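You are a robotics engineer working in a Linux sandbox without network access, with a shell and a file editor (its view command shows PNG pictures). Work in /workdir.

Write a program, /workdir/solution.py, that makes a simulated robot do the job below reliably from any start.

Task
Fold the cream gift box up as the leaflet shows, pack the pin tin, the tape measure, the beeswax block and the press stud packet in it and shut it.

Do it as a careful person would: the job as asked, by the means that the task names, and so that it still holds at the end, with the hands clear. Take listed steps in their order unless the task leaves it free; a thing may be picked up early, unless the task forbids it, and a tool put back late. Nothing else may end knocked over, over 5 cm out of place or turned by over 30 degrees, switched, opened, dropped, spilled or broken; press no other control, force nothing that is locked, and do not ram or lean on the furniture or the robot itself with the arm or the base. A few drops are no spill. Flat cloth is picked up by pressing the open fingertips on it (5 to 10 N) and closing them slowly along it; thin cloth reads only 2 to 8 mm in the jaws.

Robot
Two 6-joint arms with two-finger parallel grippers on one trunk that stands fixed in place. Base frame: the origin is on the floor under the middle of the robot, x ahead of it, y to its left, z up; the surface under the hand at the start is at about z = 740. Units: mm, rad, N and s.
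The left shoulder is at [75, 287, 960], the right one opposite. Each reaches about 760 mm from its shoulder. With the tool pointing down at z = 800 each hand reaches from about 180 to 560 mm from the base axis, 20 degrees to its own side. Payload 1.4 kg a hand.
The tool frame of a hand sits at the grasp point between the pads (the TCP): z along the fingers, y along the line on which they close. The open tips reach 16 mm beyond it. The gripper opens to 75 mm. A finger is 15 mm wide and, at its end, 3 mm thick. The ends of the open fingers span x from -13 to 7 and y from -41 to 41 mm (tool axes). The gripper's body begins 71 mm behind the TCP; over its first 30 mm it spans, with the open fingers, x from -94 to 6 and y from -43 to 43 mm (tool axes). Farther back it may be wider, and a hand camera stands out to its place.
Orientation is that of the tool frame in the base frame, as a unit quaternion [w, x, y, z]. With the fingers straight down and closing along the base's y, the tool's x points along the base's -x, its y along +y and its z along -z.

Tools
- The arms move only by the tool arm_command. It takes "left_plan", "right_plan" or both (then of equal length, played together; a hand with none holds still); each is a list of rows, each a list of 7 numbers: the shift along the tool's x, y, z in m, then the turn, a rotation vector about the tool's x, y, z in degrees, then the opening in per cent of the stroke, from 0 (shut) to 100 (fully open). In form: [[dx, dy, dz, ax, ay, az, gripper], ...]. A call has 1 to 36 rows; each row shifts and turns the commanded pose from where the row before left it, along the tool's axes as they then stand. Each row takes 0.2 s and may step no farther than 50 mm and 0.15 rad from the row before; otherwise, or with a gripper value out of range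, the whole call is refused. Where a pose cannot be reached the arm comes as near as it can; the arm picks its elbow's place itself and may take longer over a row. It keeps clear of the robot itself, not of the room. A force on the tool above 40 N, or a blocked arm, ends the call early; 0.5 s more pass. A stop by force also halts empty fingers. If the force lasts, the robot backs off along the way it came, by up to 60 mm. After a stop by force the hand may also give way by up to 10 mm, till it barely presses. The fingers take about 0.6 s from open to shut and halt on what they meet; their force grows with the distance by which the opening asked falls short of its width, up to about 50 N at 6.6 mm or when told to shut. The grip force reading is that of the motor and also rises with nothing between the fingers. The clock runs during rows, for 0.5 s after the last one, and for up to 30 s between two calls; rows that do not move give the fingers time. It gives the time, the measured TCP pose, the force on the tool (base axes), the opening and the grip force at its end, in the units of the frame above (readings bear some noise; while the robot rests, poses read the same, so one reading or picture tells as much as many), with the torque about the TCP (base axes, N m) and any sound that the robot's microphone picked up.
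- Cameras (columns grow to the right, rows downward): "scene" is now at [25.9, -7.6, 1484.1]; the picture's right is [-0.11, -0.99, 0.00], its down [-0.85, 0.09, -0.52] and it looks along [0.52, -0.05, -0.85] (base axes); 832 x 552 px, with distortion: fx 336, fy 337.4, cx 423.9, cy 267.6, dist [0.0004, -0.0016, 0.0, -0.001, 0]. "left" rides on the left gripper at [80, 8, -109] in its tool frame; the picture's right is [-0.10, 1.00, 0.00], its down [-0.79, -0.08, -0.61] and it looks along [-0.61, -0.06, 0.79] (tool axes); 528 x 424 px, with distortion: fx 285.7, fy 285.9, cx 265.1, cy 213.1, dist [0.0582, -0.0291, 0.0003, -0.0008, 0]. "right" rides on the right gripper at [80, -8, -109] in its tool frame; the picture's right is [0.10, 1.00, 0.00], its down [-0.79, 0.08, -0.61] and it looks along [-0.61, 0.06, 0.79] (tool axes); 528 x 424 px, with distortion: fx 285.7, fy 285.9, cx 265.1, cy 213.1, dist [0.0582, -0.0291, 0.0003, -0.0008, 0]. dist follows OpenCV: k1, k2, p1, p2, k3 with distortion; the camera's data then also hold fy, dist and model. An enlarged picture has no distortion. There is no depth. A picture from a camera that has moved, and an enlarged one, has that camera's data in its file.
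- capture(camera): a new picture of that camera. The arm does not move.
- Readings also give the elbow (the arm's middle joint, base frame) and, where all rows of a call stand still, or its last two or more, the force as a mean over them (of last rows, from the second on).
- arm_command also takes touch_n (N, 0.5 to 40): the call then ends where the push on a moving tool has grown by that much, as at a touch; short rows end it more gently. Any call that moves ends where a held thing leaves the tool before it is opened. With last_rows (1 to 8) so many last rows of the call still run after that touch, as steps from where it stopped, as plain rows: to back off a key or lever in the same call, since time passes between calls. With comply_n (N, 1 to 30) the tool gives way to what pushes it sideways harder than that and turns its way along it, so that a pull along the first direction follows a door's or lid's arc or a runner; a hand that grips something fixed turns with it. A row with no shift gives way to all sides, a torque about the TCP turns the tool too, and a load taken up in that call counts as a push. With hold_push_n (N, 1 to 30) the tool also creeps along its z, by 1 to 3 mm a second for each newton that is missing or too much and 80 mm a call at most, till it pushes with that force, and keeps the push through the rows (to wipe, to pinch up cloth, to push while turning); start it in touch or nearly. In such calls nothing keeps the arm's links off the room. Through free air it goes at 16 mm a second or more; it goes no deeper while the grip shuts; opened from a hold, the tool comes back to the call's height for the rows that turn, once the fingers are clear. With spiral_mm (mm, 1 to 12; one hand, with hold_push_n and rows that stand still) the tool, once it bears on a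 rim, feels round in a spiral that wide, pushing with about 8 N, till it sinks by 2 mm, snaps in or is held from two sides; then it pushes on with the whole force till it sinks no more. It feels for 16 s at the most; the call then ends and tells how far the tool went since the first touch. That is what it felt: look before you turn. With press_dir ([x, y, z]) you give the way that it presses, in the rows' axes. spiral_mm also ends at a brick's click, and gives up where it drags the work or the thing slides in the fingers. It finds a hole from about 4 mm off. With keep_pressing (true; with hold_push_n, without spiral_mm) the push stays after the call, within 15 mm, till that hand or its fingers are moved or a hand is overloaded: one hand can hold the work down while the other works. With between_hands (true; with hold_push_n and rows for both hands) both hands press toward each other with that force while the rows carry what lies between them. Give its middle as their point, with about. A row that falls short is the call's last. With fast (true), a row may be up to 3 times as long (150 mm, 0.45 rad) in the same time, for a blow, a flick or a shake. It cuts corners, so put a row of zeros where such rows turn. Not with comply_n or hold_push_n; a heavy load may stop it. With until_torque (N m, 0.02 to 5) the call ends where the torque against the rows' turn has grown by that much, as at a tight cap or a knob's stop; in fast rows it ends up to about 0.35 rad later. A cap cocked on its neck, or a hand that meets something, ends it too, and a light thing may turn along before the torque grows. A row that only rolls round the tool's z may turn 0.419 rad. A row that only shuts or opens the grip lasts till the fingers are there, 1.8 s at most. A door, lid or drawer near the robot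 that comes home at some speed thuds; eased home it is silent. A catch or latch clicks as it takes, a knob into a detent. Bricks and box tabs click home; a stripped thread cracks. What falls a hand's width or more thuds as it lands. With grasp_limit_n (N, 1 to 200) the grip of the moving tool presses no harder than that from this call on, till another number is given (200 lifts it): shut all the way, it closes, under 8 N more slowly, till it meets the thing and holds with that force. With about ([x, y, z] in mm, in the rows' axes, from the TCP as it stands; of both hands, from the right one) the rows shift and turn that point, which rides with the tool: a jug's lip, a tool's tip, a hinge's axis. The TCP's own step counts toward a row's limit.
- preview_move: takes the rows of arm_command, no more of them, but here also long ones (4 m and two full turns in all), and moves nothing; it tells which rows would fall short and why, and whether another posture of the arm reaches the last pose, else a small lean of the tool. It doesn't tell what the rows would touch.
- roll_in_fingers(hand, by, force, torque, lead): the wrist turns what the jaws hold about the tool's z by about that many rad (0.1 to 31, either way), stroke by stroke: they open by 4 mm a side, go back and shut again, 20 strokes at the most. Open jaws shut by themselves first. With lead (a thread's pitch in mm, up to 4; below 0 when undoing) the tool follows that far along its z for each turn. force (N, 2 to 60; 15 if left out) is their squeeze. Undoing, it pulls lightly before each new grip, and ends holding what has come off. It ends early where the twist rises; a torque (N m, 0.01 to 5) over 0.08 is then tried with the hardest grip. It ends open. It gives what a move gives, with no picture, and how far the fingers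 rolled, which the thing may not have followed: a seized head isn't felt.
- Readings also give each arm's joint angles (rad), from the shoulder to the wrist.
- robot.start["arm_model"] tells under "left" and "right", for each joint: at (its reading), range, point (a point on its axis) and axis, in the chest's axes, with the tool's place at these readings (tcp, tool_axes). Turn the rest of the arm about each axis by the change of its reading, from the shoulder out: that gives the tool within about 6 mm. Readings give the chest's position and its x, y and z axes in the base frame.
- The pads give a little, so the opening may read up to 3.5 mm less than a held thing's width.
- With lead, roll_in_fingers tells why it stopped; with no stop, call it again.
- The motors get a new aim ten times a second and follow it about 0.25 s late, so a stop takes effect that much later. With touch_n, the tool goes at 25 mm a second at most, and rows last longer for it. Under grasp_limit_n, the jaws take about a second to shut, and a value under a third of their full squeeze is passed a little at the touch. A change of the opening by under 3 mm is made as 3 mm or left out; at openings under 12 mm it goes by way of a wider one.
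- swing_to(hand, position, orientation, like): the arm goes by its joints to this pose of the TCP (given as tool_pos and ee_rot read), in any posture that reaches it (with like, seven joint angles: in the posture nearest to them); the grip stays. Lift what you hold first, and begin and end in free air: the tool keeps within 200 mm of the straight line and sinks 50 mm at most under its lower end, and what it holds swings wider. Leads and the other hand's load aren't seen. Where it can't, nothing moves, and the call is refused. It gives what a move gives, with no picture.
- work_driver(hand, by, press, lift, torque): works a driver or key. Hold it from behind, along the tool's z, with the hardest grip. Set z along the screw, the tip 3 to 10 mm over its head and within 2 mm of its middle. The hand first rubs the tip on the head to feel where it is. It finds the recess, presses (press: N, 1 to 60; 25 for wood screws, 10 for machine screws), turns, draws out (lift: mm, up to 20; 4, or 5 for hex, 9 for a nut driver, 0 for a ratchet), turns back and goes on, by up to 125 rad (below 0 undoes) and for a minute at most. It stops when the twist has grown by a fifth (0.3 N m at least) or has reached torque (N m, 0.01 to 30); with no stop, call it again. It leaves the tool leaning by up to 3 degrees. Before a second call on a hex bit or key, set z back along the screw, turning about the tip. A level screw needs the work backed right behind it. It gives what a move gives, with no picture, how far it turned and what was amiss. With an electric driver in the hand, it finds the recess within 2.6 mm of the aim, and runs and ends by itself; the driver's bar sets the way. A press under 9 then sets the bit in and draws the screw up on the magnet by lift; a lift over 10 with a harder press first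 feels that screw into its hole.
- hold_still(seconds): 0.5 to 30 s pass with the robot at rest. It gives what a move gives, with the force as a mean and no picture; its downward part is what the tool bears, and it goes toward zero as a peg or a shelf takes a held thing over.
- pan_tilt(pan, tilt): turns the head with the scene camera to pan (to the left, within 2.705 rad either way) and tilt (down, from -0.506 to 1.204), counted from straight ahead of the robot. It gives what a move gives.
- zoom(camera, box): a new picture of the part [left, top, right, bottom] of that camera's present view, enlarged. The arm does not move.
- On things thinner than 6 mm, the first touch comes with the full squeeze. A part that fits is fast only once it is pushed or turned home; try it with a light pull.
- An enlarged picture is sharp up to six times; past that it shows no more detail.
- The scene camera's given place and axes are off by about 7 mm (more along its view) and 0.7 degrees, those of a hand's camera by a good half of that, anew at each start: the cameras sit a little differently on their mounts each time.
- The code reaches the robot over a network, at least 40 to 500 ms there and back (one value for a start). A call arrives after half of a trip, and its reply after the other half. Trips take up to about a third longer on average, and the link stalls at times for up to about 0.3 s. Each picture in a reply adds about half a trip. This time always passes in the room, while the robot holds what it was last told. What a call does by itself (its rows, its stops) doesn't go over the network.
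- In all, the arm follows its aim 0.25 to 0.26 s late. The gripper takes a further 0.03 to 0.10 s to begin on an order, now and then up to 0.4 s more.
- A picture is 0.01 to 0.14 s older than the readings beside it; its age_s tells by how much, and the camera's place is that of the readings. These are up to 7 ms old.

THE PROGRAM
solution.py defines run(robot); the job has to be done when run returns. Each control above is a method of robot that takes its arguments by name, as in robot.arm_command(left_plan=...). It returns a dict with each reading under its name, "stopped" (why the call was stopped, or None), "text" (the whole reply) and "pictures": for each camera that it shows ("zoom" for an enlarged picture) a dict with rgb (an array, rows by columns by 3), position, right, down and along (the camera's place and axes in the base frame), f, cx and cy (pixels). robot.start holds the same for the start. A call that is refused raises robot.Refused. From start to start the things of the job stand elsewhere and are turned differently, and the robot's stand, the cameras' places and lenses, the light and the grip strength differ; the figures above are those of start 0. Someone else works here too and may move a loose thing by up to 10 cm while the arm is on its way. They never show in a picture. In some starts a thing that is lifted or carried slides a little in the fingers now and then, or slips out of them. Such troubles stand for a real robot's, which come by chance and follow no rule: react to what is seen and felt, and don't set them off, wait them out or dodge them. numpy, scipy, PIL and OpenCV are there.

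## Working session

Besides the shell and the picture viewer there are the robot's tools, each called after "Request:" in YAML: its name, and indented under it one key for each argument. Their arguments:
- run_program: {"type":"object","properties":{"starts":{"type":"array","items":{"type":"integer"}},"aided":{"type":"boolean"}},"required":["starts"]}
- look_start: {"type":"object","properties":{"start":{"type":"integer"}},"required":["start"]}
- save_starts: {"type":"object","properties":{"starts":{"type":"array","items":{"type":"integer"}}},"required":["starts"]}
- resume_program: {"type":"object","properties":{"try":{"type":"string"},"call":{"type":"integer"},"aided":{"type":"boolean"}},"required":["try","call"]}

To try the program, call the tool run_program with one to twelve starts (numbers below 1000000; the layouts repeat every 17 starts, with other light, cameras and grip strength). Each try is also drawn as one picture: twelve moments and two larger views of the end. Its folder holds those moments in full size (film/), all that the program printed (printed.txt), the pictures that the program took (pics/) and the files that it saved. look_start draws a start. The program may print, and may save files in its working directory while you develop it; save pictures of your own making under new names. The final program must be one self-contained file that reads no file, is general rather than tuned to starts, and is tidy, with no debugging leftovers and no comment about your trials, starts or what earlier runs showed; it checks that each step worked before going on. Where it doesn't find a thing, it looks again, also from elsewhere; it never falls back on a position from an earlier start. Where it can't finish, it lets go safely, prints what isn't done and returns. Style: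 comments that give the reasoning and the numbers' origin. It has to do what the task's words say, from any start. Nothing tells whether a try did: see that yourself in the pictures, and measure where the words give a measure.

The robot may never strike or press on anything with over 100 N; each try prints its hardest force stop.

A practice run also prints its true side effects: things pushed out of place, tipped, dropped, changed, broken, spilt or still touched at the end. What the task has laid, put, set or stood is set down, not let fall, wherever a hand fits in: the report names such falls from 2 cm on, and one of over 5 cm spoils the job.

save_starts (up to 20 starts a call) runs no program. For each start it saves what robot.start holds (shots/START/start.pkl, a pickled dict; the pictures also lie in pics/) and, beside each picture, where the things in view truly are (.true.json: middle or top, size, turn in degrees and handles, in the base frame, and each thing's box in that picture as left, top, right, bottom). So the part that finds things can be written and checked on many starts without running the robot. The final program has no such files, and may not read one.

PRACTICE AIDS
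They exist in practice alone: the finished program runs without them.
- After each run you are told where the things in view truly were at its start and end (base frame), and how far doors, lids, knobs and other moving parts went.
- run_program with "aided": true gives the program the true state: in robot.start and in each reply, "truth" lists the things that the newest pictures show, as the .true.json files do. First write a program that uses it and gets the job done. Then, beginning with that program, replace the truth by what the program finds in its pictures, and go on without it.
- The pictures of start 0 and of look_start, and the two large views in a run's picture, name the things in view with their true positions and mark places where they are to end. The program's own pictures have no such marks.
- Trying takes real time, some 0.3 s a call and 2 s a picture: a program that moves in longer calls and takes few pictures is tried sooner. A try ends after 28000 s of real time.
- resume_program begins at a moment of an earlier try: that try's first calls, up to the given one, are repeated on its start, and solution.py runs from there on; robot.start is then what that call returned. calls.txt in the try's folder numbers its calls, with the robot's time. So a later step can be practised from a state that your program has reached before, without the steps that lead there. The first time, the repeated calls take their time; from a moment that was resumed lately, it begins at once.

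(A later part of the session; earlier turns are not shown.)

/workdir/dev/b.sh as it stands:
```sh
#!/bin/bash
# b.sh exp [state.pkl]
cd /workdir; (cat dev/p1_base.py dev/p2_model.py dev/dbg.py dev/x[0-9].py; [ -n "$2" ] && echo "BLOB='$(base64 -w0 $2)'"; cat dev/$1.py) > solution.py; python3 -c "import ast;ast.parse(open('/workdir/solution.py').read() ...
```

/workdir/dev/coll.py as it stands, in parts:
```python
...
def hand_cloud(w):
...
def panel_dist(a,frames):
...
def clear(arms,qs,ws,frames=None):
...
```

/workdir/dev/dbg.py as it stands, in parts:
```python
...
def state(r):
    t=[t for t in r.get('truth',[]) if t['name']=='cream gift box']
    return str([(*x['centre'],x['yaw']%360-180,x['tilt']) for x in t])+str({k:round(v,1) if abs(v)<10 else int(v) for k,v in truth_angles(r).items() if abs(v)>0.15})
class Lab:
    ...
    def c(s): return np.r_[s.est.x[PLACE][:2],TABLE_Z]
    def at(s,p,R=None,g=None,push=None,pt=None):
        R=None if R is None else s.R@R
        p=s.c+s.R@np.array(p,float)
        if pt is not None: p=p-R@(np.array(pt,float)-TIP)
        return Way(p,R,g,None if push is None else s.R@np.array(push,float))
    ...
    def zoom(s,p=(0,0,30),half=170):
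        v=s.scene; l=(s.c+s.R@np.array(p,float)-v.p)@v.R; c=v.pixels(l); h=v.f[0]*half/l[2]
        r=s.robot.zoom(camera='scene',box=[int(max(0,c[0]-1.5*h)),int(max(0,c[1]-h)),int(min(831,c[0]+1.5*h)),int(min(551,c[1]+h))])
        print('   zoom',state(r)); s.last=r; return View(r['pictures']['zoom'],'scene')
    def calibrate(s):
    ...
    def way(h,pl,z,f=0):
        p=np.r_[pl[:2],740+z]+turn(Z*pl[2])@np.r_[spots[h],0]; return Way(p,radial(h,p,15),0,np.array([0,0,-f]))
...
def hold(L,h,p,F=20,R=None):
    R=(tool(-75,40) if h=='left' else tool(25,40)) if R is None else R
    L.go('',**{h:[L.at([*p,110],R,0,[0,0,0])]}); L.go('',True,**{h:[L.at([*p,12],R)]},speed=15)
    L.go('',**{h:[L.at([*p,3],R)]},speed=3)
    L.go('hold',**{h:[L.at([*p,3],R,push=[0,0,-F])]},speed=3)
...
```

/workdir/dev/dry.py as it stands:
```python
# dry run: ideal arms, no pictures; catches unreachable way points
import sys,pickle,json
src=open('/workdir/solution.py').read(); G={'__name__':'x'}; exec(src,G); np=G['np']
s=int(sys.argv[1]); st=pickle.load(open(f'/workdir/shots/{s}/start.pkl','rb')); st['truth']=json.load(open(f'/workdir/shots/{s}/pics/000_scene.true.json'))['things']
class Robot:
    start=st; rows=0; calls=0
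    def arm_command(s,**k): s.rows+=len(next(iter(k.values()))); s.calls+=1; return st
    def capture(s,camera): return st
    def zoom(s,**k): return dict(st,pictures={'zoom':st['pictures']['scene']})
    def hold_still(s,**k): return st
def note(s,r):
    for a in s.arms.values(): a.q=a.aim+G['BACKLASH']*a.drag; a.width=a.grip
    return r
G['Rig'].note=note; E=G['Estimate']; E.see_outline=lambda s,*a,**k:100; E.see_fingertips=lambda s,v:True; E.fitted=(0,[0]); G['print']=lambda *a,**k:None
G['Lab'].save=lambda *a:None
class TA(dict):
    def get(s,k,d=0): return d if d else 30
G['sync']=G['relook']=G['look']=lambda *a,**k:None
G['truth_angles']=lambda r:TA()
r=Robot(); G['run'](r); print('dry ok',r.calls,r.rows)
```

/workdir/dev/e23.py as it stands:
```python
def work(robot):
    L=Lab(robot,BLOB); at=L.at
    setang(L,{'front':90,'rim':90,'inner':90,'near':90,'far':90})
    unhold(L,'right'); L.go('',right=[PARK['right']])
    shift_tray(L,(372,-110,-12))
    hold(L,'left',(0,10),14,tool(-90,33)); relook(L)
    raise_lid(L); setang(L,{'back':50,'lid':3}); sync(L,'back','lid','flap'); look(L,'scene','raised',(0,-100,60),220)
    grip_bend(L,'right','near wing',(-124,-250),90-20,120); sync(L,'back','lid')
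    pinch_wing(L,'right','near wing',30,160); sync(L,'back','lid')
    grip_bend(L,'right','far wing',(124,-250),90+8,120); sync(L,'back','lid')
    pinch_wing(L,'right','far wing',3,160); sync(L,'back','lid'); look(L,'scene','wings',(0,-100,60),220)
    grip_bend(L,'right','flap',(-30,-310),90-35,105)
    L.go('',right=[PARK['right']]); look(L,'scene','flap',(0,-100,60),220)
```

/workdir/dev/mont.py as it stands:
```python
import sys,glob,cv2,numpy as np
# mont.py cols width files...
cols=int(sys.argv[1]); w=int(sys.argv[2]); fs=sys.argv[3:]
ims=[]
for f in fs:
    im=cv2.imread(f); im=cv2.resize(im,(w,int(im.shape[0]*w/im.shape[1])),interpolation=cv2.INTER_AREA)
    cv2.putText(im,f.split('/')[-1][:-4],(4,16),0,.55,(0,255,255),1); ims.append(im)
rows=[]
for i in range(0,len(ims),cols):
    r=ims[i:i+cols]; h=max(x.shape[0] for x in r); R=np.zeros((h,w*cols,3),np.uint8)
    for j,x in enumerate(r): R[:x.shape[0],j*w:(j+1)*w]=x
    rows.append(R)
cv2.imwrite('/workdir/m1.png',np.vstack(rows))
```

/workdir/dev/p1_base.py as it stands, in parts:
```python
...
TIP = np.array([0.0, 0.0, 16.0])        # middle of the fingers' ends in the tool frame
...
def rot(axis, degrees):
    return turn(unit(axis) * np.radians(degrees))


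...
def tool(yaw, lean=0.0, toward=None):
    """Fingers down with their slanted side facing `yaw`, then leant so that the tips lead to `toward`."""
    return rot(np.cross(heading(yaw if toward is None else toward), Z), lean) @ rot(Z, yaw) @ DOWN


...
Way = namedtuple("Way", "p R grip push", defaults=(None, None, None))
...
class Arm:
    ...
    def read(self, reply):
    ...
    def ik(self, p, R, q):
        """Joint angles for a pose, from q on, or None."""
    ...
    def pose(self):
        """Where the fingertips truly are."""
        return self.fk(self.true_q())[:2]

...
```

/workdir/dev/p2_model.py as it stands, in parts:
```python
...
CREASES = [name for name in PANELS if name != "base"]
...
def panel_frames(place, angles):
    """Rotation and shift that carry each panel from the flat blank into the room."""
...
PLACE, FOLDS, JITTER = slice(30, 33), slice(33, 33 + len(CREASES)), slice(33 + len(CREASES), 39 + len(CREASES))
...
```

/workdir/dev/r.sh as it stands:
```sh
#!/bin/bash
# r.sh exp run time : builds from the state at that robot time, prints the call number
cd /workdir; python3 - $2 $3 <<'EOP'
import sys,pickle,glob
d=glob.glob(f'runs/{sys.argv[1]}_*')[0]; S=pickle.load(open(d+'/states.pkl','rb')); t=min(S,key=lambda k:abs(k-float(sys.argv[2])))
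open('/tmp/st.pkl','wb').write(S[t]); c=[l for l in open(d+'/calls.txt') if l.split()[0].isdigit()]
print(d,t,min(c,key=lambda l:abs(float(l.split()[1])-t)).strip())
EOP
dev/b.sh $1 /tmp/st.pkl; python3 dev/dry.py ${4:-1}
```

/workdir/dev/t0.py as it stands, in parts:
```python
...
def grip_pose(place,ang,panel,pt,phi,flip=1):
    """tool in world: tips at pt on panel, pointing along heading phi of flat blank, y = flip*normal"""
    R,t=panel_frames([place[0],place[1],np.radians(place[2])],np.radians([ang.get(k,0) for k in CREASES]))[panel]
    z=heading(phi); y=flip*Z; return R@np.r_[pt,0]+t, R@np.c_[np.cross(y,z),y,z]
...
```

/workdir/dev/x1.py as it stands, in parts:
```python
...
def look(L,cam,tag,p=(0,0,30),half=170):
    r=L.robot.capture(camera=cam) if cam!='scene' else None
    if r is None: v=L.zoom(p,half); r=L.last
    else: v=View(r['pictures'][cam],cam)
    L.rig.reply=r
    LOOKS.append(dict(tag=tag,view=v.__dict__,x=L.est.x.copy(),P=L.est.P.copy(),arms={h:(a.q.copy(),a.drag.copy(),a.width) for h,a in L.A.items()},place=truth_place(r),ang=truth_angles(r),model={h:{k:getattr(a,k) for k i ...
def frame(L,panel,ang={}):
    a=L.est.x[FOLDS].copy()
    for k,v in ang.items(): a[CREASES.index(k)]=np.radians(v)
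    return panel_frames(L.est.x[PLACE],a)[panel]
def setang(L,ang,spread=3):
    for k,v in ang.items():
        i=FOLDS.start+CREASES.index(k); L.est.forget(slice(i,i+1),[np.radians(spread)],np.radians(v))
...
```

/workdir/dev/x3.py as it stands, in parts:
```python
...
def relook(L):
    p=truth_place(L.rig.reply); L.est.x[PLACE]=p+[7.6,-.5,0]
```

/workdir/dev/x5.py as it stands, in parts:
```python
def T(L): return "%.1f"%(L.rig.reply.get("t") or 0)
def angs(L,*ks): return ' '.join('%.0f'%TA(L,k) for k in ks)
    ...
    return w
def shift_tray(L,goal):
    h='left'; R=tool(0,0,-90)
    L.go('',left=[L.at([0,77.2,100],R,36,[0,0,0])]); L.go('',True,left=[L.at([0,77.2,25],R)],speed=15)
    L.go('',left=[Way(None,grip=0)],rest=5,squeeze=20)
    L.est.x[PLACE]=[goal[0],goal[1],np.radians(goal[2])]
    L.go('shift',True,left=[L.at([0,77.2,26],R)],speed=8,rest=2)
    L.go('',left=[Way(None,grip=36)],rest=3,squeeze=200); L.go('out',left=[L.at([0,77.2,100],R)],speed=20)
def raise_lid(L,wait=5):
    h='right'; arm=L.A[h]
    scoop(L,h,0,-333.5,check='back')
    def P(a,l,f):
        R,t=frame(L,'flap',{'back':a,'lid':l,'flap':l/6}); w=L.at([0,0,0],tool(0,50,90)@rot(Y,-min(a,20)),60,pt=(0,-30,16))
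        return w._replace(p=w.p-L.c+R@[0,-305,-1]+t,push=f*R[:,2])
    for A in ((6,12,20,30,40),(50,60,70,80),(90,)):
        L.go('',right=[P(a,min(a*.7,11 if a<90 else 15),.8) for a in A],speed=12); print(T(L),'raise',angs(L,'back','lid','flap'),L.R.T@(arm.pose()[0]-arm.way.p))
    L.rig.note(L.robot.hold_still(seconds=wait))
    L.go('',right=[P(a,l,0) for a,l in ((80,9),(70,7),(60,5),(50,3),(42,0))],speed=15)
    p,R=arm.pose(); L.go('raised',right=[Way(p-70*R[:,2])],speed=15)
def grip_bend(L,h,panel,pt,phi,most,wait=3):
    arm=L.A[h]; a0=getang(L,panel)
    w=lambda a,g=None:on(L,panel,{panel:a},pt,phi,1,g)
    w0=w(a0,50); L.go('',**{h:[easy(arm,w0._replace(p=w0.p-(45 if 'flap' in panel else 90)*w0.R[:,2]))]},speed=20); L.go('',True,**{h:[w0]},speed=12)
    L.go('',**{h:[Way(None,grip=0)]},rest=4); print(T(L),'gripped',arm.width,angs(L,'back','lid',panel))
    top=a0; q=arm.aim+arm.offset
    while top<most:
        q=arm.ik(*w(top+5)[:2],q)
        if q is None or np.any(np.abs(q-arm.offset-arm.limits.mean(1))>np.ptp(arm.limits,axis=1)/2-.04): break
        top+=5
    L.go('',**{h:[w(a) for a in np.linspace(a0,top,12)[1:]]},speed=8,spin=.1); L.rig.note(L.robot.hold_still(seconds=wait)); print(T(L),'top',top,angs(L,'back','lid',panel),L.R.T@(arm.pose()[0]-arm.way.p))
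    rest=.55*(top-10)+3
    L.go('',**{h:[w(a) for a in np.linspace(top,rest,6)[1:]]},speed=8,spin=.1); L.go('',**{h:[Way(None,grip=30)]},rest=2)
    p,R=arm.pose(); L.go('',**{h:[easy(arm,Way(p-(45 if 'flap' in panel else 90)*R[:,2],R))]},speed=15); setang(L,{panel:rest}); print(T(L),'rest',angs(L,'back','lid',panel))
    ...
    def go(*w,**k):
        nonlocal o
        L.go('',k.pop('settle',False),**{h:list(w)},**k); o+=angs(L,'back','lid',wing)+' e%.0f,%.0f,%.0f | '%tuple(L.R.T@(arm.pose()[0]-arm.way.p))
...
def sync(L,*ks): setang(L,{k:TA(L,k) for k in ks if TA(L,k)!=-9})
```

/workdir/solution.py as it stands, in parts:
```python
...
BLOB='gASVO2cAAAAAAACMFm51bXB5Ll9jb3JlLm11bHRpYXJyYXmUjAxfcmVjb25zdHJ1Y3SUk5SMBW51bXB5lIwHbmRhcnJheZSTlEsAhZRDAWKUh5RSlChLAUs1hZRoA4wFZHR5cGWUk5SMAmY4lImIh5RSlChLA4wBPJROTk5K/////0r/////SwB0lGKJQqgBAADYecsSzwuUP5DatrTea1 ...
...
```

Request:
resume_program:
  try: "049_start1"
  call: 382
  aided: true

```text
start 1: the program ran to its end; ended at 898 s after 24 calls; force stops 0; side effects: kit box is still touched; picture: runs/051_start1/film.png
truly, at the start (base frame, mm): cream gift box middle [390.0, -72.0, 741.0], turned -171.0 degrees; pin tin middle [363.0, 257.0, 749.0], turned -130.0 degrees; cream gift box inside top [390.0, -73.0, 742.0], turned -171.0 degrees; tape measure middle [277.0, 201.0, 750.0], turned 71.0 degrees; beeswax block middle [636.0, 234.0, 749.0], turned 78.0 degrees; press stud packet middle [453.0, 190.0, 749.0], turned 133.0 degrees; cream gift box right front ear middle [251.0, 14.0, 741.0], turned to -0.0 degrees (shut 90.0, open 0.0); cream gift box right side middle [268.0, -91.0, 741.0], turned to 0.0 degrees (shut 90.0, open 0.0); cream gift box front wall middle [373.0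, 34.0, 741.0], turned to -0.0 degrees (shut 90.0, open 0.0); cream gift box inner wall middle [364.0, 93.0, 741.0], turned to -0.0 degrees (shut 90.0, open 0.0); cream gift box wall top middle [368.0, 64.0, 741.0], turned to -0.0 degrees (shut 90.0, open 0.0); cream gift box right back ear middle [285.0, -196.0, 741.0], turned to 0.0 degrees (shut 90.0, open 0.0); cream gift box back wall middle [407.0, -177.0, 741.0], turned to -0.0 degrees (shut 90.0, open 0.0); cream gift box left front ear middle [495.0, 53.0, 741.0], turned to -0.0 degrees (shut 90.0, open 0.0); cream gift box left side middle [512.0, -52.0, 741.0], turned to 0.0 degrees (shut 90.0, open 0.0); cream gift box right lid wing middle [311.0, -301.0, 741.0], turned to 0.0 degrees (shut 90.0, open 0.0)
truly, at the end (base frame, mm): cream gift box middle [364.0, -110.0, 741.0], turned 168.0 degrees; cream gift box inside top [363.0, -111.0, 742.0], turned 168.0 degrees; tape measure middle [277.0, 201.0, 750.0], turned 71.0 degrees; beeswax block middle [636.0, 234.0, 749.0], turned 78.0 degrees; cream gift box lid flap middle [297.0, -413.0, 741.0], turned to 0.1 degrees (shut 90.0, open 0.0); cream gift box inner wall middle [380.0, -37.0, 769.0], turned to 91.3 degrees (shut 90.0, open 0.0); cream gift box front wall middle [381.0, -32.0, 769.0], turned to 89.5 degrees (shut 90.0, open 0.0); cream gift box wall top middle [380.0, -34.0, 796.0], turned to 88.0 degrees (shut 90.0, open 0.0); cream gift box left front ear middle [445.0, -49.0, 768.0], turned to 89.6 degrees (shut 90.0, open 0.0); cream gift box left side middle [457.0, -130.0, 769.0], turned to 90.1 degrees (shut 90.0, open 0.0); cream gift box lid middle [318.0, -316.0, 741.0], turned to -0.0 degrees (shut 90.0, open 0.0); cream gift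 box right side middle [270.0, -89.0, 769.0], turned to 90.4 degrees (shut 90.0, open 0.0); cream gift box left back ear middle [412.0, -201.0, 768.0], turned to 87.2 degrees (shut 90.0, open 0.0); cream gift box right back ear middle [281.0, -174.0, 768.0], turned to 84.5 degrees (shut 90.0, open 0.0); cream gift box back wall middle [340.0, -214.0, 741.0], turned to 0.0 degrees (shut 90.0, open 0.0); cream gift box left lid wing middle [429.0, -344.0, 741.0], turned to 0.1 degrees (shut 90.0, open 0.0)
truly, parts that move: cream gift box right front ear turns from 90 (shut) to 0 (open) degrees: -0 at the start, -0 to -0 on the way, -0 at the end; cream gift box right side turns from 90 (shut) to 0 (open) degrees: 0 at the start, 0 to 90.4 on the way, 90.4 at the end; cream gift box front wall turns from 90 (shut) to 0 (open) degrees: -0 at the start, -0 to 89.5 on the way, 89.5 at the end; cream gift box inner wall turns from 90 (shut) to 0 (open) degrees: -0 at the start, -0 to 91.3 on the way, 91.3 at the end; cream gift box wall top turns from 90 (shut) to 0 (open) degrees: -0 at the start, -0 to 88 on the way, 88 at the end; cream gift box right back ear turns from 90 (shut) to 0 (open) degrees: 0 at the start, 0 to 84.5 on the way, 84.5 at the end; cream gift box back wall turns from 90 (shut) to 0 (open) degrees: -0 at the start, -0.4 to 1.3 on the way, 0 at the end; cream gift box left front ear turns from 90 (shut) to 0 (open) degrees: -0 at the start, -0 to 89.6 on the way, 89.6 at the end
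[-1.1  4.7  0.3] 0.03190446258818064 16.603670915317764
0.0 down -10.0 -0.6 [(363.0, -110.0, 741.0, -13.0, 0)]{'inner': 91, 'front': 89, 'rim': 88, 'far': 90, 'near': 90, 'far back ear': 87, 'near back ear': 84} [-1.8 -1.   6.7]
0.0 in -0.6 0.6 [(363.0, -110.0, 741.0, -13.0, 0)]{'inner': 91, 'front': 89, 'rim': 88, 'lid': 0.2, 'far': 90, 'near': 90, 'far back ear': 87, 'near back ear': 84} [ 3.6 -6.4 -2.6]
0.0 up -0.4 3.7 [(363.0, -110.0, 741.0, -13.0, 0)]{'inner': 91, 'front': 89, 'rim': 88, 'lid': 1.0, 'far': 90, 'near': 90, 'far back ear': 87, 'near back ear': 84} [ 2.3 -6.3 -3.9]
0.0 r7 -0.4 7.0 [(363.0, -110.0, 741.0, -12.0, 0)]{'inner': 91, 'front': 89, 'rim': 88, 'lid': 1.4, 'far': 90, 'near': 90, 'far back ear': 87, 'near back ear': 84, 'back': 0.6} [-0.5 -5.4 -4. ]
0.0 r7 -0.2 10.6 [(364.0, -110.0, 741.0, -12.0, 0)]{'inner': 91, 'front': 89, 'rim': 88, 'far': 90, 'lid': 1.9, 'near': 90, 'far back ear': 87, 'near back ear': 84, 'back': 1.0} [-1.3 -4.6 -4.5]
0.0 r15 0.9 13.8 [(364.0, -110.0, 741.0, -12.0, 0)]{'inner': 91, 'front': 89, 'rim': 88, 'far': 90, 'near': 90, 'lid': 2.3, 'far back ear': 87, 'near back ear': 84, 'back': 1.2} [-5.6 -0.3  2.1]
0.0 r30 0.6 12.4 [(364.0, -110.0, 741.0, -12.0, 0)]{'inner': 91, 'front': 89, 'rim': 88, 'far': 90, 'near': 90, 'lid': 2.3, 'far back ear': 87, 'near back ear': 84, 'back': 1.1} [-5.4  0.7  1.5]
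0.0 r45 13.1 14.8 [(364.0, -110.0, 741.0, -12.0, 0)]{'inner': 91, 'front': 89, 'rim': 88, 'far': 90, 'near': 90, 'far back ear': 87, 'near back ear': 84} [-3.6  4.4  3.2]
0.0 r50 28.9 15.7 [(364.0, -110.0, 741.0, -12.0, 0)]{'inner': 91, 'front': 89, 'rim': 88, 'far': 90, 'near': 90, 'far back ear': 87, 'near back ear': 84} [-5.3  3.5  2.5]
```

```bash
cd /workdir; ls runs/051_start1/pics/*.png; python3 dev/mont.py 5 300 $(ls runs/051_start1/pics/*zoom*.png)
```

```text
runs/051_start1/pics/451_scene.png
runs/051_start1/pics/458_zoom.png
runs/051_start1/pics/460_zoom.png
runs/051_start1/pics/462_zoom.png
runs/051_start1/pics/464_zoom.png
runs/051_start1/pics/466_zoom.png
runs/051_start1/pics/468_zoom.png
runs/051_start1/pics/470_zoom.png
runs/051_start1/pics/472_zoom.png
runs/051_start1/pics/474_zoom.png
```

View /workdir/m1.png

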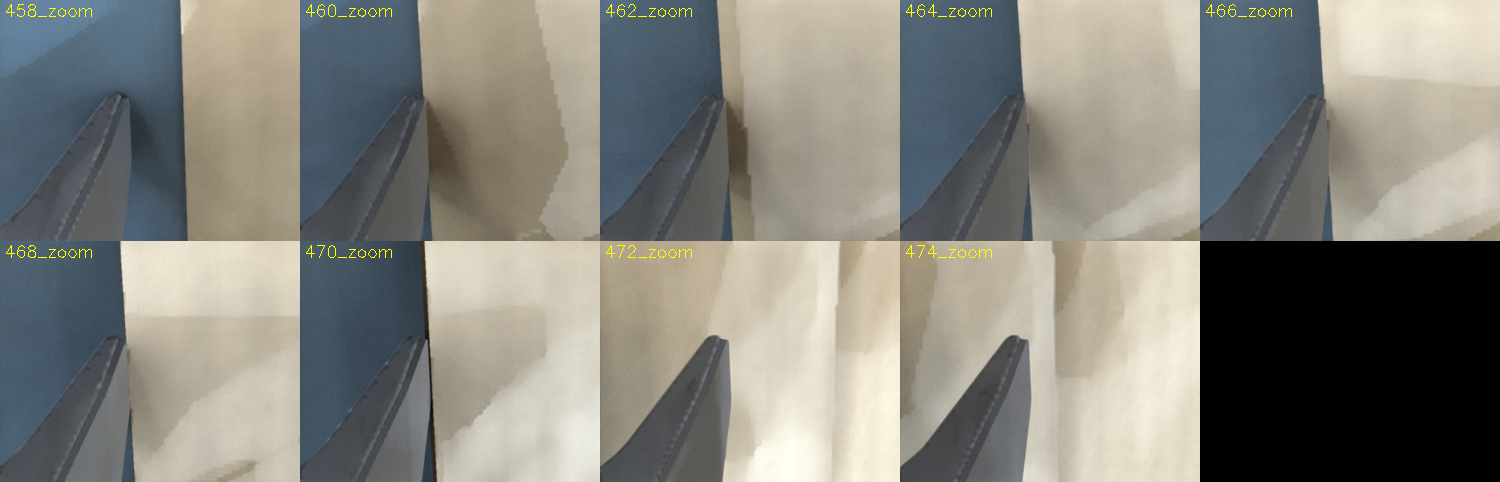

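```bash
cd /workdir; python3 - <<'E'
s=open('dev/x5.py').read()
a=s.index('def shift_tray'); b=s.index('def grip_bend')
s=s[:a]+'''def shift_tray(L,goal):
    h='left'; R=tool(0,0,-90)
    L.go('',left=[L.at([0,77.2,100],R,36,[0,0,0])]); L.go('',True,left=[L.at([0,77.2,18],R)],speed=15)
    L.go('',left=[Way(None,grip=0)],rest=5,squeeze=25)
    L.est.x[PLACE]=[goal[0],goal[1],np.radians(goal[2])]
    L.go('shift',True,left=[L.at([0,77.2,19],R)],speed=8,rest=2)
def raise_lid(L,wait=5):
    h='right'; arm=L.A[h]; g=74; R0=tool(0,0,-90)
    a=lambda d,z:L.at([0,-333.5+d,z],tool(0,50,90),g,[0,0,0],pt=(0,-g/2,16))
    L.go('',right=[a(-20,90)]); L.go('',True,right=[a(-12,6)],speed=15)
    tilt=lambda t:L.at(np.array([0,80,0])+rot(X,-t)@[0,-2.8,19],rot(X,-t)@R0)
    L.go('tilt',left=[tilt(8)],speed=4,spin=.04,rest=2); look(L,'right','tilted'); print(state(L.rig.reply))
    L.go('',right=[a(32,8)],speed=8)
    L.go('',left=[tilt(0)],speed=4,spin=.04); L.go('hold',left=[L.at([0,77.2,18],R0,push=[0,0,-12])],speed=4); look(L,'right','under'); print(T(L),state(L.rig.reply))
    def P(a,l,f):
        R,t=frame(L,'flap',{'back':a,'lid':l,'flap':l/6}); w=L.at([0,0,0],tool(0,50,90)@rot(Y,-min(a,20)),g,pt=(0,-g/2,16))
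        return w._replace(p=w.p-L.c+R@[0,-305,-1]+t,push=f*R[:,2])
    for A in ((6,12,20,30,40),(50,60,70,80),(90,)):
        L.go('',right=[P(a,min(a*.7,11 if a<90 else 15),.8) for a in A],speed=12); L.zoom((0,-100,60),220); L.rig.reply=L.last; print(T(L),'raise',angs(L,'back','lid','flap'),L.R.T@(arm.pose()[0]-arm.way.p))
    L.rig.note(L.robot.hold_still(seconds=wait))
    L.go('',right=[P(a,l,0) for a,l in ((80,9),(70,7),(60,5),(50,3),(42,0))],speed=15)
    p,R=arm.pose(); L.go('raised',right=[Way(p-70*R[:,2])],speed=15)
'''+s[b:]
open('dev/x5.py','w').write(s)
s=open('dev/e23.py').read()
s=s.replace("    hold(L,'left',(0,10),14,tool(-90,33)); relook(L)\n","    relook(L)\n")
open('dev/e23.py','w').write(s)
E
dev/r.sh e23 048 821.3
```

```text
runs/048_start1 821.3 362 821.3 s arm_command
dry ok 55 510
```

Request:
resume_program:
  try: "048_start1"
  call: 362
  aided: true

```text
start 1: the program crashed; ended at 896 s after 35 calls; force stops 0; side effects: kit box front is still touched; kit box inner is still touched; picture: runs/052_start1/film.png
truly, at the start (base frame, mm): cream gift box middle [390.0, -72.0, 741.0], turned -171.0 degrees; pin tin middle [363.0, 257.0, 749.0], turned -130.0 degrees; cream gift box inside top [390.0, -73.0, 742.0], turned -171.0 degrees; tape measure middle [277.0, 201.0, 750.0], turned 71.0 degrees; beeswax block middle [636.0, 234.0, 749.0], turned 78.0 degrees; press stud packet middle [453.0, 190.0, 749.0], turned 133.0 degrees; cream gift box right front ear middle [251.0, 14.0, 741.0], turned to -0.0 degrees (shut 90.0, open 0.0); cream gift box right side middle [268.0, -91.0, 741.0], turned to 0.0 degrees (shut 90.0, open 0.0); cream gift box front wall middle [373.0, 34.0, 741.0], turned to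 -0.0 degrees (shut 90.0, open 0.0); cream gift box inner wall middle [364.0, 93.0, 741.0], turned to -0.0 degrees (shut 90.0, open 0.0); cream gift box wall top middle [368.0, 64.0, 741.0], turned to -0.0 degrees (shut 90.0, open 0.0); cream gift box right back ear middle [285.0, -196.0, 741.0], turned to 0.0 degrees (shut 90.0, open 0.0); cream gift box back wall middle [407.0, -177.0, 741.0], turned to -0.0 degrees (shut 90.0, open 0.0); cream gift box left front ear middle [495.0, 53.0, 741.0], turned to -0.0 degrees (shut 90.0, open 0.0); cream gift box left side middle [512.0, -52.0, 741.0], turned to 0.0 degrees (shut 90.0, open 0.0); cream gift box right lid wing middle [311.0, -301.0, 741.0], turned to 0.0 degrees (shut 90.0, open 0.0)
truly, at the end (base frame, mm): cream gift box middle [361.0, -109.0, 741.0], turned 168.0 degrees; cream gift box inside top [360.0, -110.0, 742.0], turned 168.0 degrees; tape measure middle [277.0, 201.0, 750.0], turned 71.0 degrees; beeswax block middle [636.0, 234.0, 749.0], turned 78.0 degrees; press stud packet middle [453.0, 190.0, 749.0], turned 133.0 degrees; cream gift box inner wall middle [376.0, -35.0, 769.0], turned to 91.8 degrees (shut 90.0, open 0.0); cream gift box front wall middle [377.0, -31.0, 769.0], turned to 89.6 degrees (shut 90.0, open 0.0); cream gift box wall top middle [377.0, -33.0, 796.0], turned to 88.7 degrees (shut 90.0, open 0.0); cream gift box left side middle [455.0, -129.0, 769.0], turned to 90.1 degrees (shut 90.0, open 0.0); cream gift box right side middle [266.0, -89.0, 769.0], turned to 89.5 degrees (shut 90.0, open 0.0); cream gift box right lid wing middle [210.0, -272.0, 818.0], turned to 0.0 degrees (shut 90.0, open 0.0); cream gift box lid flap middle [306.0, -372.0, 873.0], turned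 to 1.4 degrees (shut 90.0, open 0.0); cream gift box left back ear middle [410.0, -200.0, 768.0], turned to 87.5 degrees (shut 90.0, open 0.0); cream gift box right back ear middle [279.0, -173.0, 769.0], turned to 86.2 degrees (shut 90.0, open 0.0); cream gift box back wall middle [340.0, -209.0, 757.0], turned to 35.4 degrees (shut 90.0, open 0.0); cream gift box lid middle [322.0, -292.0, 816.0], turned to -0.6 degrees (shut 90.0, open 0.0)
truly, parts that move: cream gift box right front ear turns from 90 (shut) to 0 (open) degrees: -0 at the start, -0 to -0 on the way, -0 at the end; cream gift box right side turns from 90 (shut) to 0 (open) degrees: 0 at the start, 0 to 90.4 on the way, 89.5 at the end; cream gift box front wall turns from 90 (shut) to 0 (open) degrees: -0 at the start, -0 to 90.4 on the way, 89.6 at the end; cream gift box inner wall turns from 90 (shut) to 0 (open) degrees: -0 at the start, -0 to 92.1 on the way, 91.8 at the end; cream gift box wall top turns from 90 (shut) to 0 (open) degrees: -0 at the start, -0 to 88.7 on the way, 88.7 at the end; cream gift box right back ear turns from 90 (shut) to 0 (open) degrees: 0 at the start, 0 to 86.2 on the way, 86.2 at the end; cream gift box back wall turns from 90 (shut) to 0 (open) degrees: -0 at the start, -0.9 to 90.4 on the way, 35.4 at the end; cream gift box left front ear turns from 90 (shut) to 0 (open) degrees: -0 at the start, -0 to 90 on the way, 89.6 at the end
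90, 'far back ear': 87}
   zoom [(361.0, -109.0, 743.0, -12.0, 2)]{'inner': 91, 'front': 90, 'rim': 88, 'flap': 3.0, 'far front ear': 90, 'far': 90, 'lid': 14, 'near': 89, 'far back ear': 87}
0.0 raise -9 14 3 [1.4 0.1 1.8]
   zoom [(361.0, -109.0, 742.0, -12.0, 1)]{'inner': 91, 'front': 90, 'rim': 88, 'flap': 2.6, 'far front ear': 89, 'far': 90, 'near': 89, 'lid': 11, 'back': 79, 'far back ear': 89}
0.0 raise 79 11 3 [-0.9  1.6  1.3]
   zoom [(361.0, -109.0, 742.0, -12.0, 1)]{'inner': 91, 'front': 90, 'rim': 88, 'flap': 2.1, 'far front ear': 89, 'far': 90, 'near': 89, 'lid': 14, 'back': 90, 'far back ear': 90}
0.0 raise 90 14 2 [-0.8  0.3 -6.2]
raised r:[ -26.  -272.1  219.7] e[-0.9  0.6 -1. ] F[-3  6 -2] w75  [(361.0, -109.0, 741.0, -12.0, 0)]{'inner': 91, 'front': 89, 'rim': 88, 'far front ear': 89, 'flap': 1.4, 'far': 90, 'near': 89, 'far back ear': 87, 'near back ear': 86, 'back': 35, 'lid': -0.6}
   zoom [(361.0, -109.0, 741.0, -12.0, 0)]{'inner': 91, 'front': 89, 'rim': 88, 'far front ear': 89, 'flap': 1.4, 'far': 90, 'near': 89, 'far back ear': 87, 'near back ear': 86, 'back': 35, 'lid': -0.6}
   TEXT 896.0 right hand out of reach, approached as far as the arm can: row 8 (row 8: the arm would meet the robot's body; short by 6.0 mm and 0.0 rad)
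Traceback (most recent call last):
  File "solution.py", line 589, in run
    try: work(robot)
         ~~~~^^^^^^^
  File "solution.py", line 929, in work
    grip_bend(L,'right','near wing',(-124,-250),90-20,120); sync(L,'back','lid')
    ~~~~~~~~~^^^^^^^^^^^^^^^^^^^^^^^^^^^^^^^^^^^^^^^^^^^^^
  File "solution.py", line 891, in grip_bend
    w0=w(a0,50); L.go('',**{h:[easy(arm,w0._replace(p=w0.p-(45 if 'flap' in panel else 90)*w0.R[:,2]))]},speed=20); L.go('',True,**{h:[w0]},speed=12)
                 ~~~~^^^^^^^^^^^^^^^^^^^^^^^^^^^^^^^^^^^^^^^^^^^^^^^^^^^^^^^^^^^^^^^^^^^^^^^^^^^^^^^^^^^^^^^^^^^^^
  File "solution.py", line 554, in go
    s.rig.move(**kw); hs=[h for h in SIDES if h in kw]
    ~~~~~~~~~~^^^^^^
  File "solution.py", line 222, in move
    raise Trouble(stop or [k for k in reply["text"].split("\n") if "out of reach" in k][0])
<run_path>.Trouble: right hand out of reach, approached as far as the arm can: row 8 (row 8: the arm would meet the robot's body; short by 6.0 mm and 0.0 rad)
```

```bash
cd /workdir; cat > /tmp/s1.py <<'E'
exec(open('/workdir/dev/t0.py').read())
def full(place,ang,p,R,w,q0=None,h='right'):
    a=A[h]; az=np.arctan2(p[1]-a.points[0][1],p[0]-60); q=a.ik(p,R,np.array([az*np.sign(a.axes[0][2]),.7,1.8,.6,1.57,0]) if q0 is None else q0)
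    if q is None or ((q<a.limits[:,0]+.06)|(q>a.limits[:,1]-.06)).any(): return None,None
    fr=panel_frames([place[0],place[1],np.radians(place[2])],np.radians([ang.get(k,0) for k in CREASES]))
    return q,clear(A,{h:q},{h:w},fr)
tray={k:90 for k in CREASES if k not in('back','lid','flap','near wing','far wing')}
if __name__=='__main__':
  pl=(368,-110,-12); ang=dict(tray,back=35)
  p,R=grip_pose(pl,ang,'near wing',(-124,-250),70)
  for d in (0,45,90): print(d,full(pl,ang,p-d*R[:,2],R,50))
  for wing,pt,phis in (('near wing',(-124,-250),(70,)),('far wing',(124,-250),(98,))):
   for back in (36,55):
    print(wing,back)
    for x,y in ((345,-110),(380,-110),(380,-50),(415,-50)):
      o=''
      for psi in (-35,-24,-12,0,12):
        pl=(x,y,psi); ang=dict(tray,back=back); p,R=grip_pose(pl,ang,wing,pt,phis[0]); q,c=full(pl,ang,p-60*R[:,2],R,50)
        if q is None: o+='      X      '; continue
        m=c['rslab'][0]; top=-1
        for a in range(0,171,10):
            ang[wing]=a; p,R=grip_pose(pl,ang,wing,pt,phis[0]); q,c=full(pl,ang,p,R,2,q)
            if q is None or c['rbox'][0]<3 or c['rtab'][0]<10: break
            top=a; m=min(m,c['rslab'][0])
        o+=' %4d%s s%3d  '%(top,'j' if q is None else 'c',m)
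      print((x,y),o)
E
python3 /tmp/s1.py
```

```text
0 (array([-1.,  0.,  3.,  1.,  1., -1.]), {'rtab': (np.float64(109.07785559742229), 'body'), 'rslab': (np.float64(3.795665986026819), 'finger'), 'rleaf': (np.float64(337.76158174818903), 'finger'), 'rbox': (np.float64(25.386398507076674), 'body-flap')})
45 (array([-1.,  0.,  2.,  1.,  1., -1.]), {'rtab': (np.float64(133.33733327903394), 'body'), 'rslab': (np.float64(6.017395215289952), 'finger'), 'rleaf': (np.float64(369.16674693772705), 'finger'), 'rbox': (np.float64(69.67459104537751), 'body-flap')})
90 (array([-1.,  0.,  2.,  1.,  1., -1.]), {'rtab': (np.float64(157.58706749154567), 'body'), 'rslab': (np.float64(18.937709071763607), 'finger'), 'rleaf': (np.float64(400.56459092824736), 'finger'), 'rbox': (np.float64(114.47440638574855), 'body-flap')})
near wing 36
(345, -110)       X        140c s  0    140c s  5    140c s 32        X      
(380, -110)       X        140j s  4    140c s 13    140c s 34        X      
(380, -50)       X         -1j s  6    140j s 13    140c s 34    140j s 52  
(415, -50)       X         -1j s 12    130j s 32    140c s 36    130j s 79  
near wing 55
(345, -110)       X            X        110j s 43    130j s 71    140j s 95  
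(380, -110)       X         80j s 49    110j s 71    130j s 95    140j s100  
(380, -50)       X         50j s 49     90j s 71    110j s 95    130j s100  
(415, -50)    20j s 61     60j s 72     90j s 94    110j s 96    130j s115  
far wing 36
(345, -110)   120j s 60        X            X            X            X      
(380, -110)   130j s 87        X            X            X            X      
(380, -50)   130c s 87    130j s143        X            X            X      
(415, -50)   130c s117    130j s173        X            X            X      
far wing 55
(345, -110)   130c s142    130j s170        X            X            X      
(380, -110)   130c s166    130j s196        X            X            X      
(380, -50)   130c s166    130c s196        X            X            X      
(415, -50)   130c s193    130c s222        X            X            X      
```

```bash
cd /workdir; cat > /tmp/s2.py <<'E'
exec(open('/tmp/s1.py').read().split("if __name__")[0])
def fing(pl,ang,p,R,w,skip):
    a=hand_cloud(w)[0]; c=np.c_[p+(a[:,:3]-TIP)@R.T,a[:,3]]
    fr=panel_frames([pl[0],pl[1],np.radians(pl[2])],np.radians([ang.get(k,0) for k in CREASES]))
    return min(panel_dist(c,{k:fr[k] for k in ('lid','flap')}).values())
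def trial(pl,back,wing,pt,phi,flip):
    ang=dict(tray,back=back); p,R=grip_pose(pl,ang,wing,pt,phi,flip); q,c=full(pl,ang,p-40*R[:,2],R,40)
    if q is None: return '      X     '
    m=c['rslab'][0]; top=-1; why=' '
    for a in range(0,171,10):
        ang[wing]=a; p,R=grip_pose(pl,ang,wing,pt,phi,flip); q,c=full(pl,ang,p,R,2,q)
        if q is None: why='j'; break
        if c['rbox'][0]<3 or c['rtab'][0]<10: why=c['rbox'][1][0]; break
        if fing(pl,ang,p,R,2,0)<(1 if a>90 else 4): why='F'; break
        top=a; m=min(m,c['rslab'][0])
    return ' %4d%s s%3d  '%(top,why,m)
import sys
if sys.argv[1]=='n':
  for pt,phi in (((-126,-255),70),((-126,-255),76),((-130,-253),78)):
    print('near',pt,phi,'psi -8 0 8')
    for x,y in ((345,-110),(380,-110),(380,-160)): print((x,y),*[trial((x,y,psi),39,'near wing',pt,phi,1) for psi in (-8,0,8)])
else:
  for pt,phi in (((126,-255),98),((126,-255),90),((126,-255),108)):
    print('far',pt,phi,'psi -44 -36 -28 -20')
    for x,y in ((345,-110),(380,-110),(380,-50)): print((x,y),*[trial((x,y,psi),39,'far wing',pt,phi,1) for psi in (-44,-36,-28,-20)])
E
python3 /tmp/s2.py n > /tmp/n.txt & python3 /tmp/s2.py f; wait; cat /tmp/n.txt
```

```text
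far (126, -255) 98 psi -44 -36 -28 -20
(345, -110)   140j s 55     130j s 74     120j s106     110j s145  
(380, -110)   140j s 69     130j s 97     120j s134         X     
(380, -50)   140j s 69     140F s 97     140j s123     130j s165  
far (126, -255) 90 psi -44 -36 -28 -20
(345, -110)   120j s 33     110j s 53     110j s 86     100j s125  
(380, -110)   130j s 48     120j s 78     110j s115     100j s156  
(380, -50)   130F s 48     130F s 78     130j s115     120j s156  
far (126, -255) 108 psi -44 -36 -28 -20
(345, -110)   140b s 64     140j s 76         X            X     
(380, -110)   140b s 78     140b s 99         X            X     
(380, -50)   140b s 78     140b s 99     140b s119         X     
near (-126, -255) 70 psi -8 0 8
(345, -110)    50F s 18      50F s 41      50F s 48  
(380, -110)    50F s 36      50F s 48      50F s 51  
(380, -160)    50F s 36      50F s 48      50F s 58  
near (-126, -255) 76 psi -8 0 8
(345, -110)    -1F s 21      -1F s 50      -1F s 83  
(380, -110)    -1F s 44      -1F s 79      -1F s 87  
(380, -160)    -1F s 45      -1F s 82         X     
near (-130, -253) 78 psi -8 0 8
(345, -110)    -1F s 19      -1F s 49      -1F s 85  
(380, -110)    -1F s 44      -1F s 78      -1F s 89  
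(380, -160)    -1F s 44      -1F s 81         X     
```

```bash
cd /workdir; tail -14 runs/052_start1/calls.txt; cat > /tmp/s3.py <<'E'
exec(open('/tmp/s2.py').read().split("import sys")[0])
for pt,phi in (((-124,-250),70),((-128,-250),66),((-128,-254),62),((-130,-254),66)):
    print('near',pt,phi,'psi -8 0 8')
    for x,y in ((345,-110),(380,-110)): print((x,y),*[trial((x,y,psi),39,'near wing',pt,phi,1) for psi in (-8,0,8)])
E
python3 /tmp/s3.py
```

```text
384 862.9 s arm_command
385 864.6 s arm_command
386 865.1 s capture
387 870.5 s arm_command
388 871.0 s zoom
389 875.6 s arm_command
390 876.0 s zoom
391 878.6 s arm_command
392 879.1 s zoom
393 885.3 s hold_still
394 890.3 s arm_command
395 892.7 s arm_command
396 893.1 s zoom
397 896.0 s arm_command
near (-124, -250) 70 psi -8 0 8
(345, -110)    -1F s 17      -1F s 40      -1F s 69  
(380, -110)    -1F s 35      -1F s 68      -1F s 70  
near (-128, -250) 66 psi -8 0 8
(345, -110)    70F s 12      70F s 32      70F s 39  
(380, -110)    70F s 28      70F s 39      70F s 40  
near (-128, -254) 62 psi -8 0 8
(345, -110)    90F s 11      90F s 28      90F s 36  
(380, -110)    90F s 24      90F s 36      90F s 36  
near (-130, -254) 66 psi -8 0 8
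(345, -110)    80F s 12      80F s 32      80F s 42  
(380, -110)    80F s 28      80F s 42      80F s 43  
```

```bash
cd /workdir; python3 - <<'E'
s=open('dev/x5.py').read()
s=s.replace("def grip_bend(","""def dwell(L,t):
    while t>0: L.rig.note(L.robot.hold_still(seconds=min(t,30))); t-=30
def turn_tray(L,goal):
    R=tool(0,0,-90); L.go('',left=[L.at([0,77.2,18],R,push=[0,0,0])],speed=4)
    a=L.est.x[PLACE].copy(); b=np.array([goal[0],goal[1],np.radians(goal[2])]); ws=[]
    for k in (.25,.5,.75,1): L.est.x[PLACE]=a+(b-a)*k; ws.append(L.at([0,77.2,19],R))
    L.go('',True,left=ws,speed=8,spin=.06,rest=2); L.go('',left=[L.at([0,77.2,18],R,push=[0,0,-12])],speed=4); see(L,'turned'); relook(L)
def see(L,tag):
    t=T(L); look(L,'scene',tag,(0,-100,60),220); print(t,tag,state(L.rig.reply))
def grip_bend(""")
s=s.replace("(45 if 'flap' in panel else 90)","50").replace("L.rig.note(L.robot.hold_still(seconds=wait)); print(T(L),'top'","dwell(L,wait); print(T(L),'top'")
s=s.replace("rest=.55*(top-10)+3","rest=.55*(top-10)+3+min(wait,30)/3")
open('dev/x5.py','w').write(s)
s=open('dev/dbg.py').read()
s=s.replace("print('   zoom',state(r)); ","")
open('dev/dbg.py','w').write(s)
E
cat > dev/e25.py <<'E'
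def work(robot):
    L=Lab(robot,BLOB); at=L.at; g=74; arm=L.A['right']
    def P(a,l,f):
        R,t=frame(L,'flap',{'back':a,'lid':l,'flap':l/6}); w=L.at([0,0,0],tool(0,50,90)@rot(Y,-min(a,20)),g,pt=(0,-g/2,16))
        return w._replace(p=w.p-L.c+R@[0,-305,-1]+t,push=f*R[:,2])
    L.go('',right=[P(90,20,1.2)]); dwell(L,90); print(state(L.rig.reply))
    L.go('',right=[P(a,l,0) for a,l in ((80,9),(70,7),(60,5),(50,3),(42,0))],speed=15)
    p,R=arm.pose(); L.go('',right=[Way(p-70*R[:,2])],speed=15); see(L,'raised')
    turn_tray(L,(378,-110,0)); setang(L,{'back':45,'lid':3}); sync(L,'back','lid','flap')
    grip_bend(L,'right','near wing',(-128,-254),64,140,90); see(L,'near')
    turn_tray(L,(378,-70,-30)); sync(L,'back','lid')
    grip_bend(L,'right','far wing',(126,-255),98,140,20); see(L,'far')
E
dev/r.sh e25 052 878.6
```

```text
runs/052_start1 878.6 391 878.6 s arm_command
dry ok 23 217
```

Request:
resume_program:
  try: "052_start1"
  call: 391
  aided: true

```text
start 1: the program crashed; ended at 996 s after 17 calls; force stops 0; side effects: kit box front is still touched; kit box inner is still touched; picture: runs/053_start1/film.png
truly, at the start (base frame, mm): cream gift box middle [390.0, -72.0, 741.0], turned -171.0 degrees; pin tin middle [363.0, 257.0, 749.0], turned -130.0 degrees; cream gift box inside top [390.0, -73.0, 742.0], turned -171.0 degrees; tape measure middle [277.0, 201.0, 750.0], turned 71.0 degrees; beeswax block middle [636.0, 234.0, 749.0], turned 78.0 degrees; press stud packet middle [453.0, 190.0, 749.0], turned 133.0 degrees; cream gift box right front ear middle [251.0, 14.0, 741.0], turned to -0.0 degrees (shut 90.0, open 0.0); cream gift box right side middle [268.0, -91.0, 741.0], turned to 0.0 degrees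 (shut 90.0, open 0.0); cream gift box front wall middle [373.0, 34.0, 741.0], turned to -0.0 degrees (shut 90.0, open 0.0); cream gift box inner wall middle [364.0, 93.0, 741.0], turned to -0.0 degrees (shut 90.0, open 0.0); cream gift box wall top middle [368.0, 64.0, 741.0], turned to -0.0 degrees (shut 90.0, open 0.0); cream gift box right back ear middle [285.0, -196.0, 741.0], turned to 0.0 degrees (shut 90.0, open 0.0); cream gift box back wall middle [407.0, -177.0, 741.0], turned to -0.0 degrees (shut 90.0, open 0.0); cream gift box left front ear middle [495.0, 53.0, 741.0], turned to -0.0 degrees (shut 90.0, open 0.0); cream gift box left side middle [512.0, -52.0, 741.0], turned to 0.0 degrees (shut 90.0, open 0.0); cream gift box right lid wing middle [311.0, -301.0, 741.0], turned to 0.0 degrees (shut 90.0, open 0.0)
truly, at the end (base frame, mm): cream gift box middle [369.0, -109.0, 741.0], turned -180.0 degrees; pin tin middle [363.0, 257.0, 749.0], turned -130.0 degrees; cream gift box inside top [369.0, -110.0, 742.0], turned -180.0 degrees; tape measure middle [277.0, 201.0, 750.0], turned 71.0 degrees; beeswax block middle [636.0, 234.0, 749.0], turned 78.0 degrees; press stud packet middle [453.0, 190.0, 749.0], turned 133.0 degrees; cream gift box inner wall middle [368.0, -34.0, 769.0], turned to 91.7 degrees (shut 90.0, open 0.0); cream gift box front wall middle [368.0, -29.0, 769.0], turned to 89.8 degrees (shut 90.0, open 0.0); cream gift box wall top middle [368.0, -31.0, 796.0], turned to 88.8 degrees (shut 90.0, open 0.0); cream gift box right front ear middle [302.0, -31.0, 769.0], turned to 89.6 degrees (shut 90.0, open 0.0); cream gift box right lid wing middle [255.0, -288.0, 832.0], turned to 0.0 degrees (shut 90.0, open 0.0); cream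 gift box left side middle [465.0, -109.0, 769.0], turned to 90.0 degrees (shut 90.0, open 0.0); cream gift box right side middle [272.0, -109.0, 769.0], turned to 89.5 degrees (shut 90.0, open 0.0); cream gift box lid flap middle [369.0, -355.0, 900.0], turned to 1.4 degrees (shut 90.0, open 0.0); cream gift box lid middle [369.0, -285.0, 829.0], turned to 7.5 degrees (shut 90.0, open 0.0); cream gift box left back ear middle [435.0, -187.0, 768.0], turned to 87.5 degrees (shut 90.0, open 0.0)
truly, parts that move: cream gift box right front ear turns from 90 (shut) to 0 (open) degrees: -0 at the start, -0 to 89.6 on the way, 89.6 at the end; cream gift box right side turns from 90 (shut) to 0 (open) degrees: 0 at the start, 0 to 90.4 on the way, 89.5 at the end; cream gift box front wall turns from 90 (shut) to 0 (open) degrees: -0 at the start, -0 to 90.4 on the way, 89.8 at the end; cream gift box inner wall turns from 90 (shut) to 0 (open) degrees: -0 at the start, -0 to 92.1 on the way, 91.7 at the end; cream gift box wall top turns from 90 (shut) to 0 (open) degrees: -0 at the start, -0 to 88.8 on the way, 88.8 at the end; cream gift box right back ear turns from 90 (shut) to 0 (open) degrees: 0 at the start, 0 to 86.5 on the way, 86.4 at the end; cream gift box back wall turns from 90 (shut) to 0 (open) degrees: -0 at the start, -0.9 to 90.4 on the way, 37.9 at the end; cream gift box left front ear turns from 90 (shut) to 0 (open) degrees: -0 at the start, -0 to -0 on the way, -0 at the end
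[(360.0, -110.0, 741.0, -12.0, 0)]{'inner': 91, 'front': 90, 'rim': 88, 'flap': 2.1, 'far': 90, 'lid': 20, 'near': 89, 'back': 90, 'far back ear': 90}
980.9 raised [(360.0, -110.0, 741.0, -12.0, 0)]{'inner': 91, 'front': 89, 'rim': 88, 'flap': 1.4, 'far': 90, 'near': 89, 'far back ear': 87, 'near back ear': 86, 'back': 38, 'lid': 7.5}
991.2 turned [(369.0, -109.0, 741.0, 0.0, 0)]{'inner': 91, 'front': 89, 'rim': 88, 'near front ear': 89, 'far': 90, 'flap': 1.4, 'near': 89, 'far back ear': 87, 'near back ear': 86}
   TEXT 996.1 right hand out of reach, approached as far as the arm can: row 5 (row 5: the arm would meet the robot's body; short by 12.0 mm and 0.017 rad)
Traceback (most recent call last):
  File "solution.py", line 589, in run
    try: work(robot)
         ~~~~^^^^^^^
  File "solution.py", line 940, in work
    grip_bend(L,'right','near wing',(-128,-254),64,140,90); see(L,'near')
    ~~~~~~~~~^^^^^^^^^^^^^^^^^^^^^^^^^^^^^^^^^^^^^^^^^^^^^
  File "solution.py", line 900, in grip_bend
    w0=w(a0,50); L.go('',**{h:[easy(arm,w0._replace(p=w0.p-50*w0.R[:,2]))]},speed=20); L.go('',True,**{h:[w0]},speed=12)
                                                                                       ~~~~^^^^^^^^^^^^^^^^^^^^^^^^^^^^^
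  File "solution.py", line 554, in go
    s.rig.move(**kw); hs=[h for h in SIDES if h in kw]
    ~~~~~~~~~~^^^^^^
  File "solution.py", line 222, in move
    raise Trouble(stop or [k for k in reply["text"].split("\n") if "out of reach" in k][0])
<run_path>.Trouble: right hand out of reach, approached as far as the arm can: row 5 (row 5: the arm would meet the robot's body; short by 12.0 mm and 0.017 rad)
```

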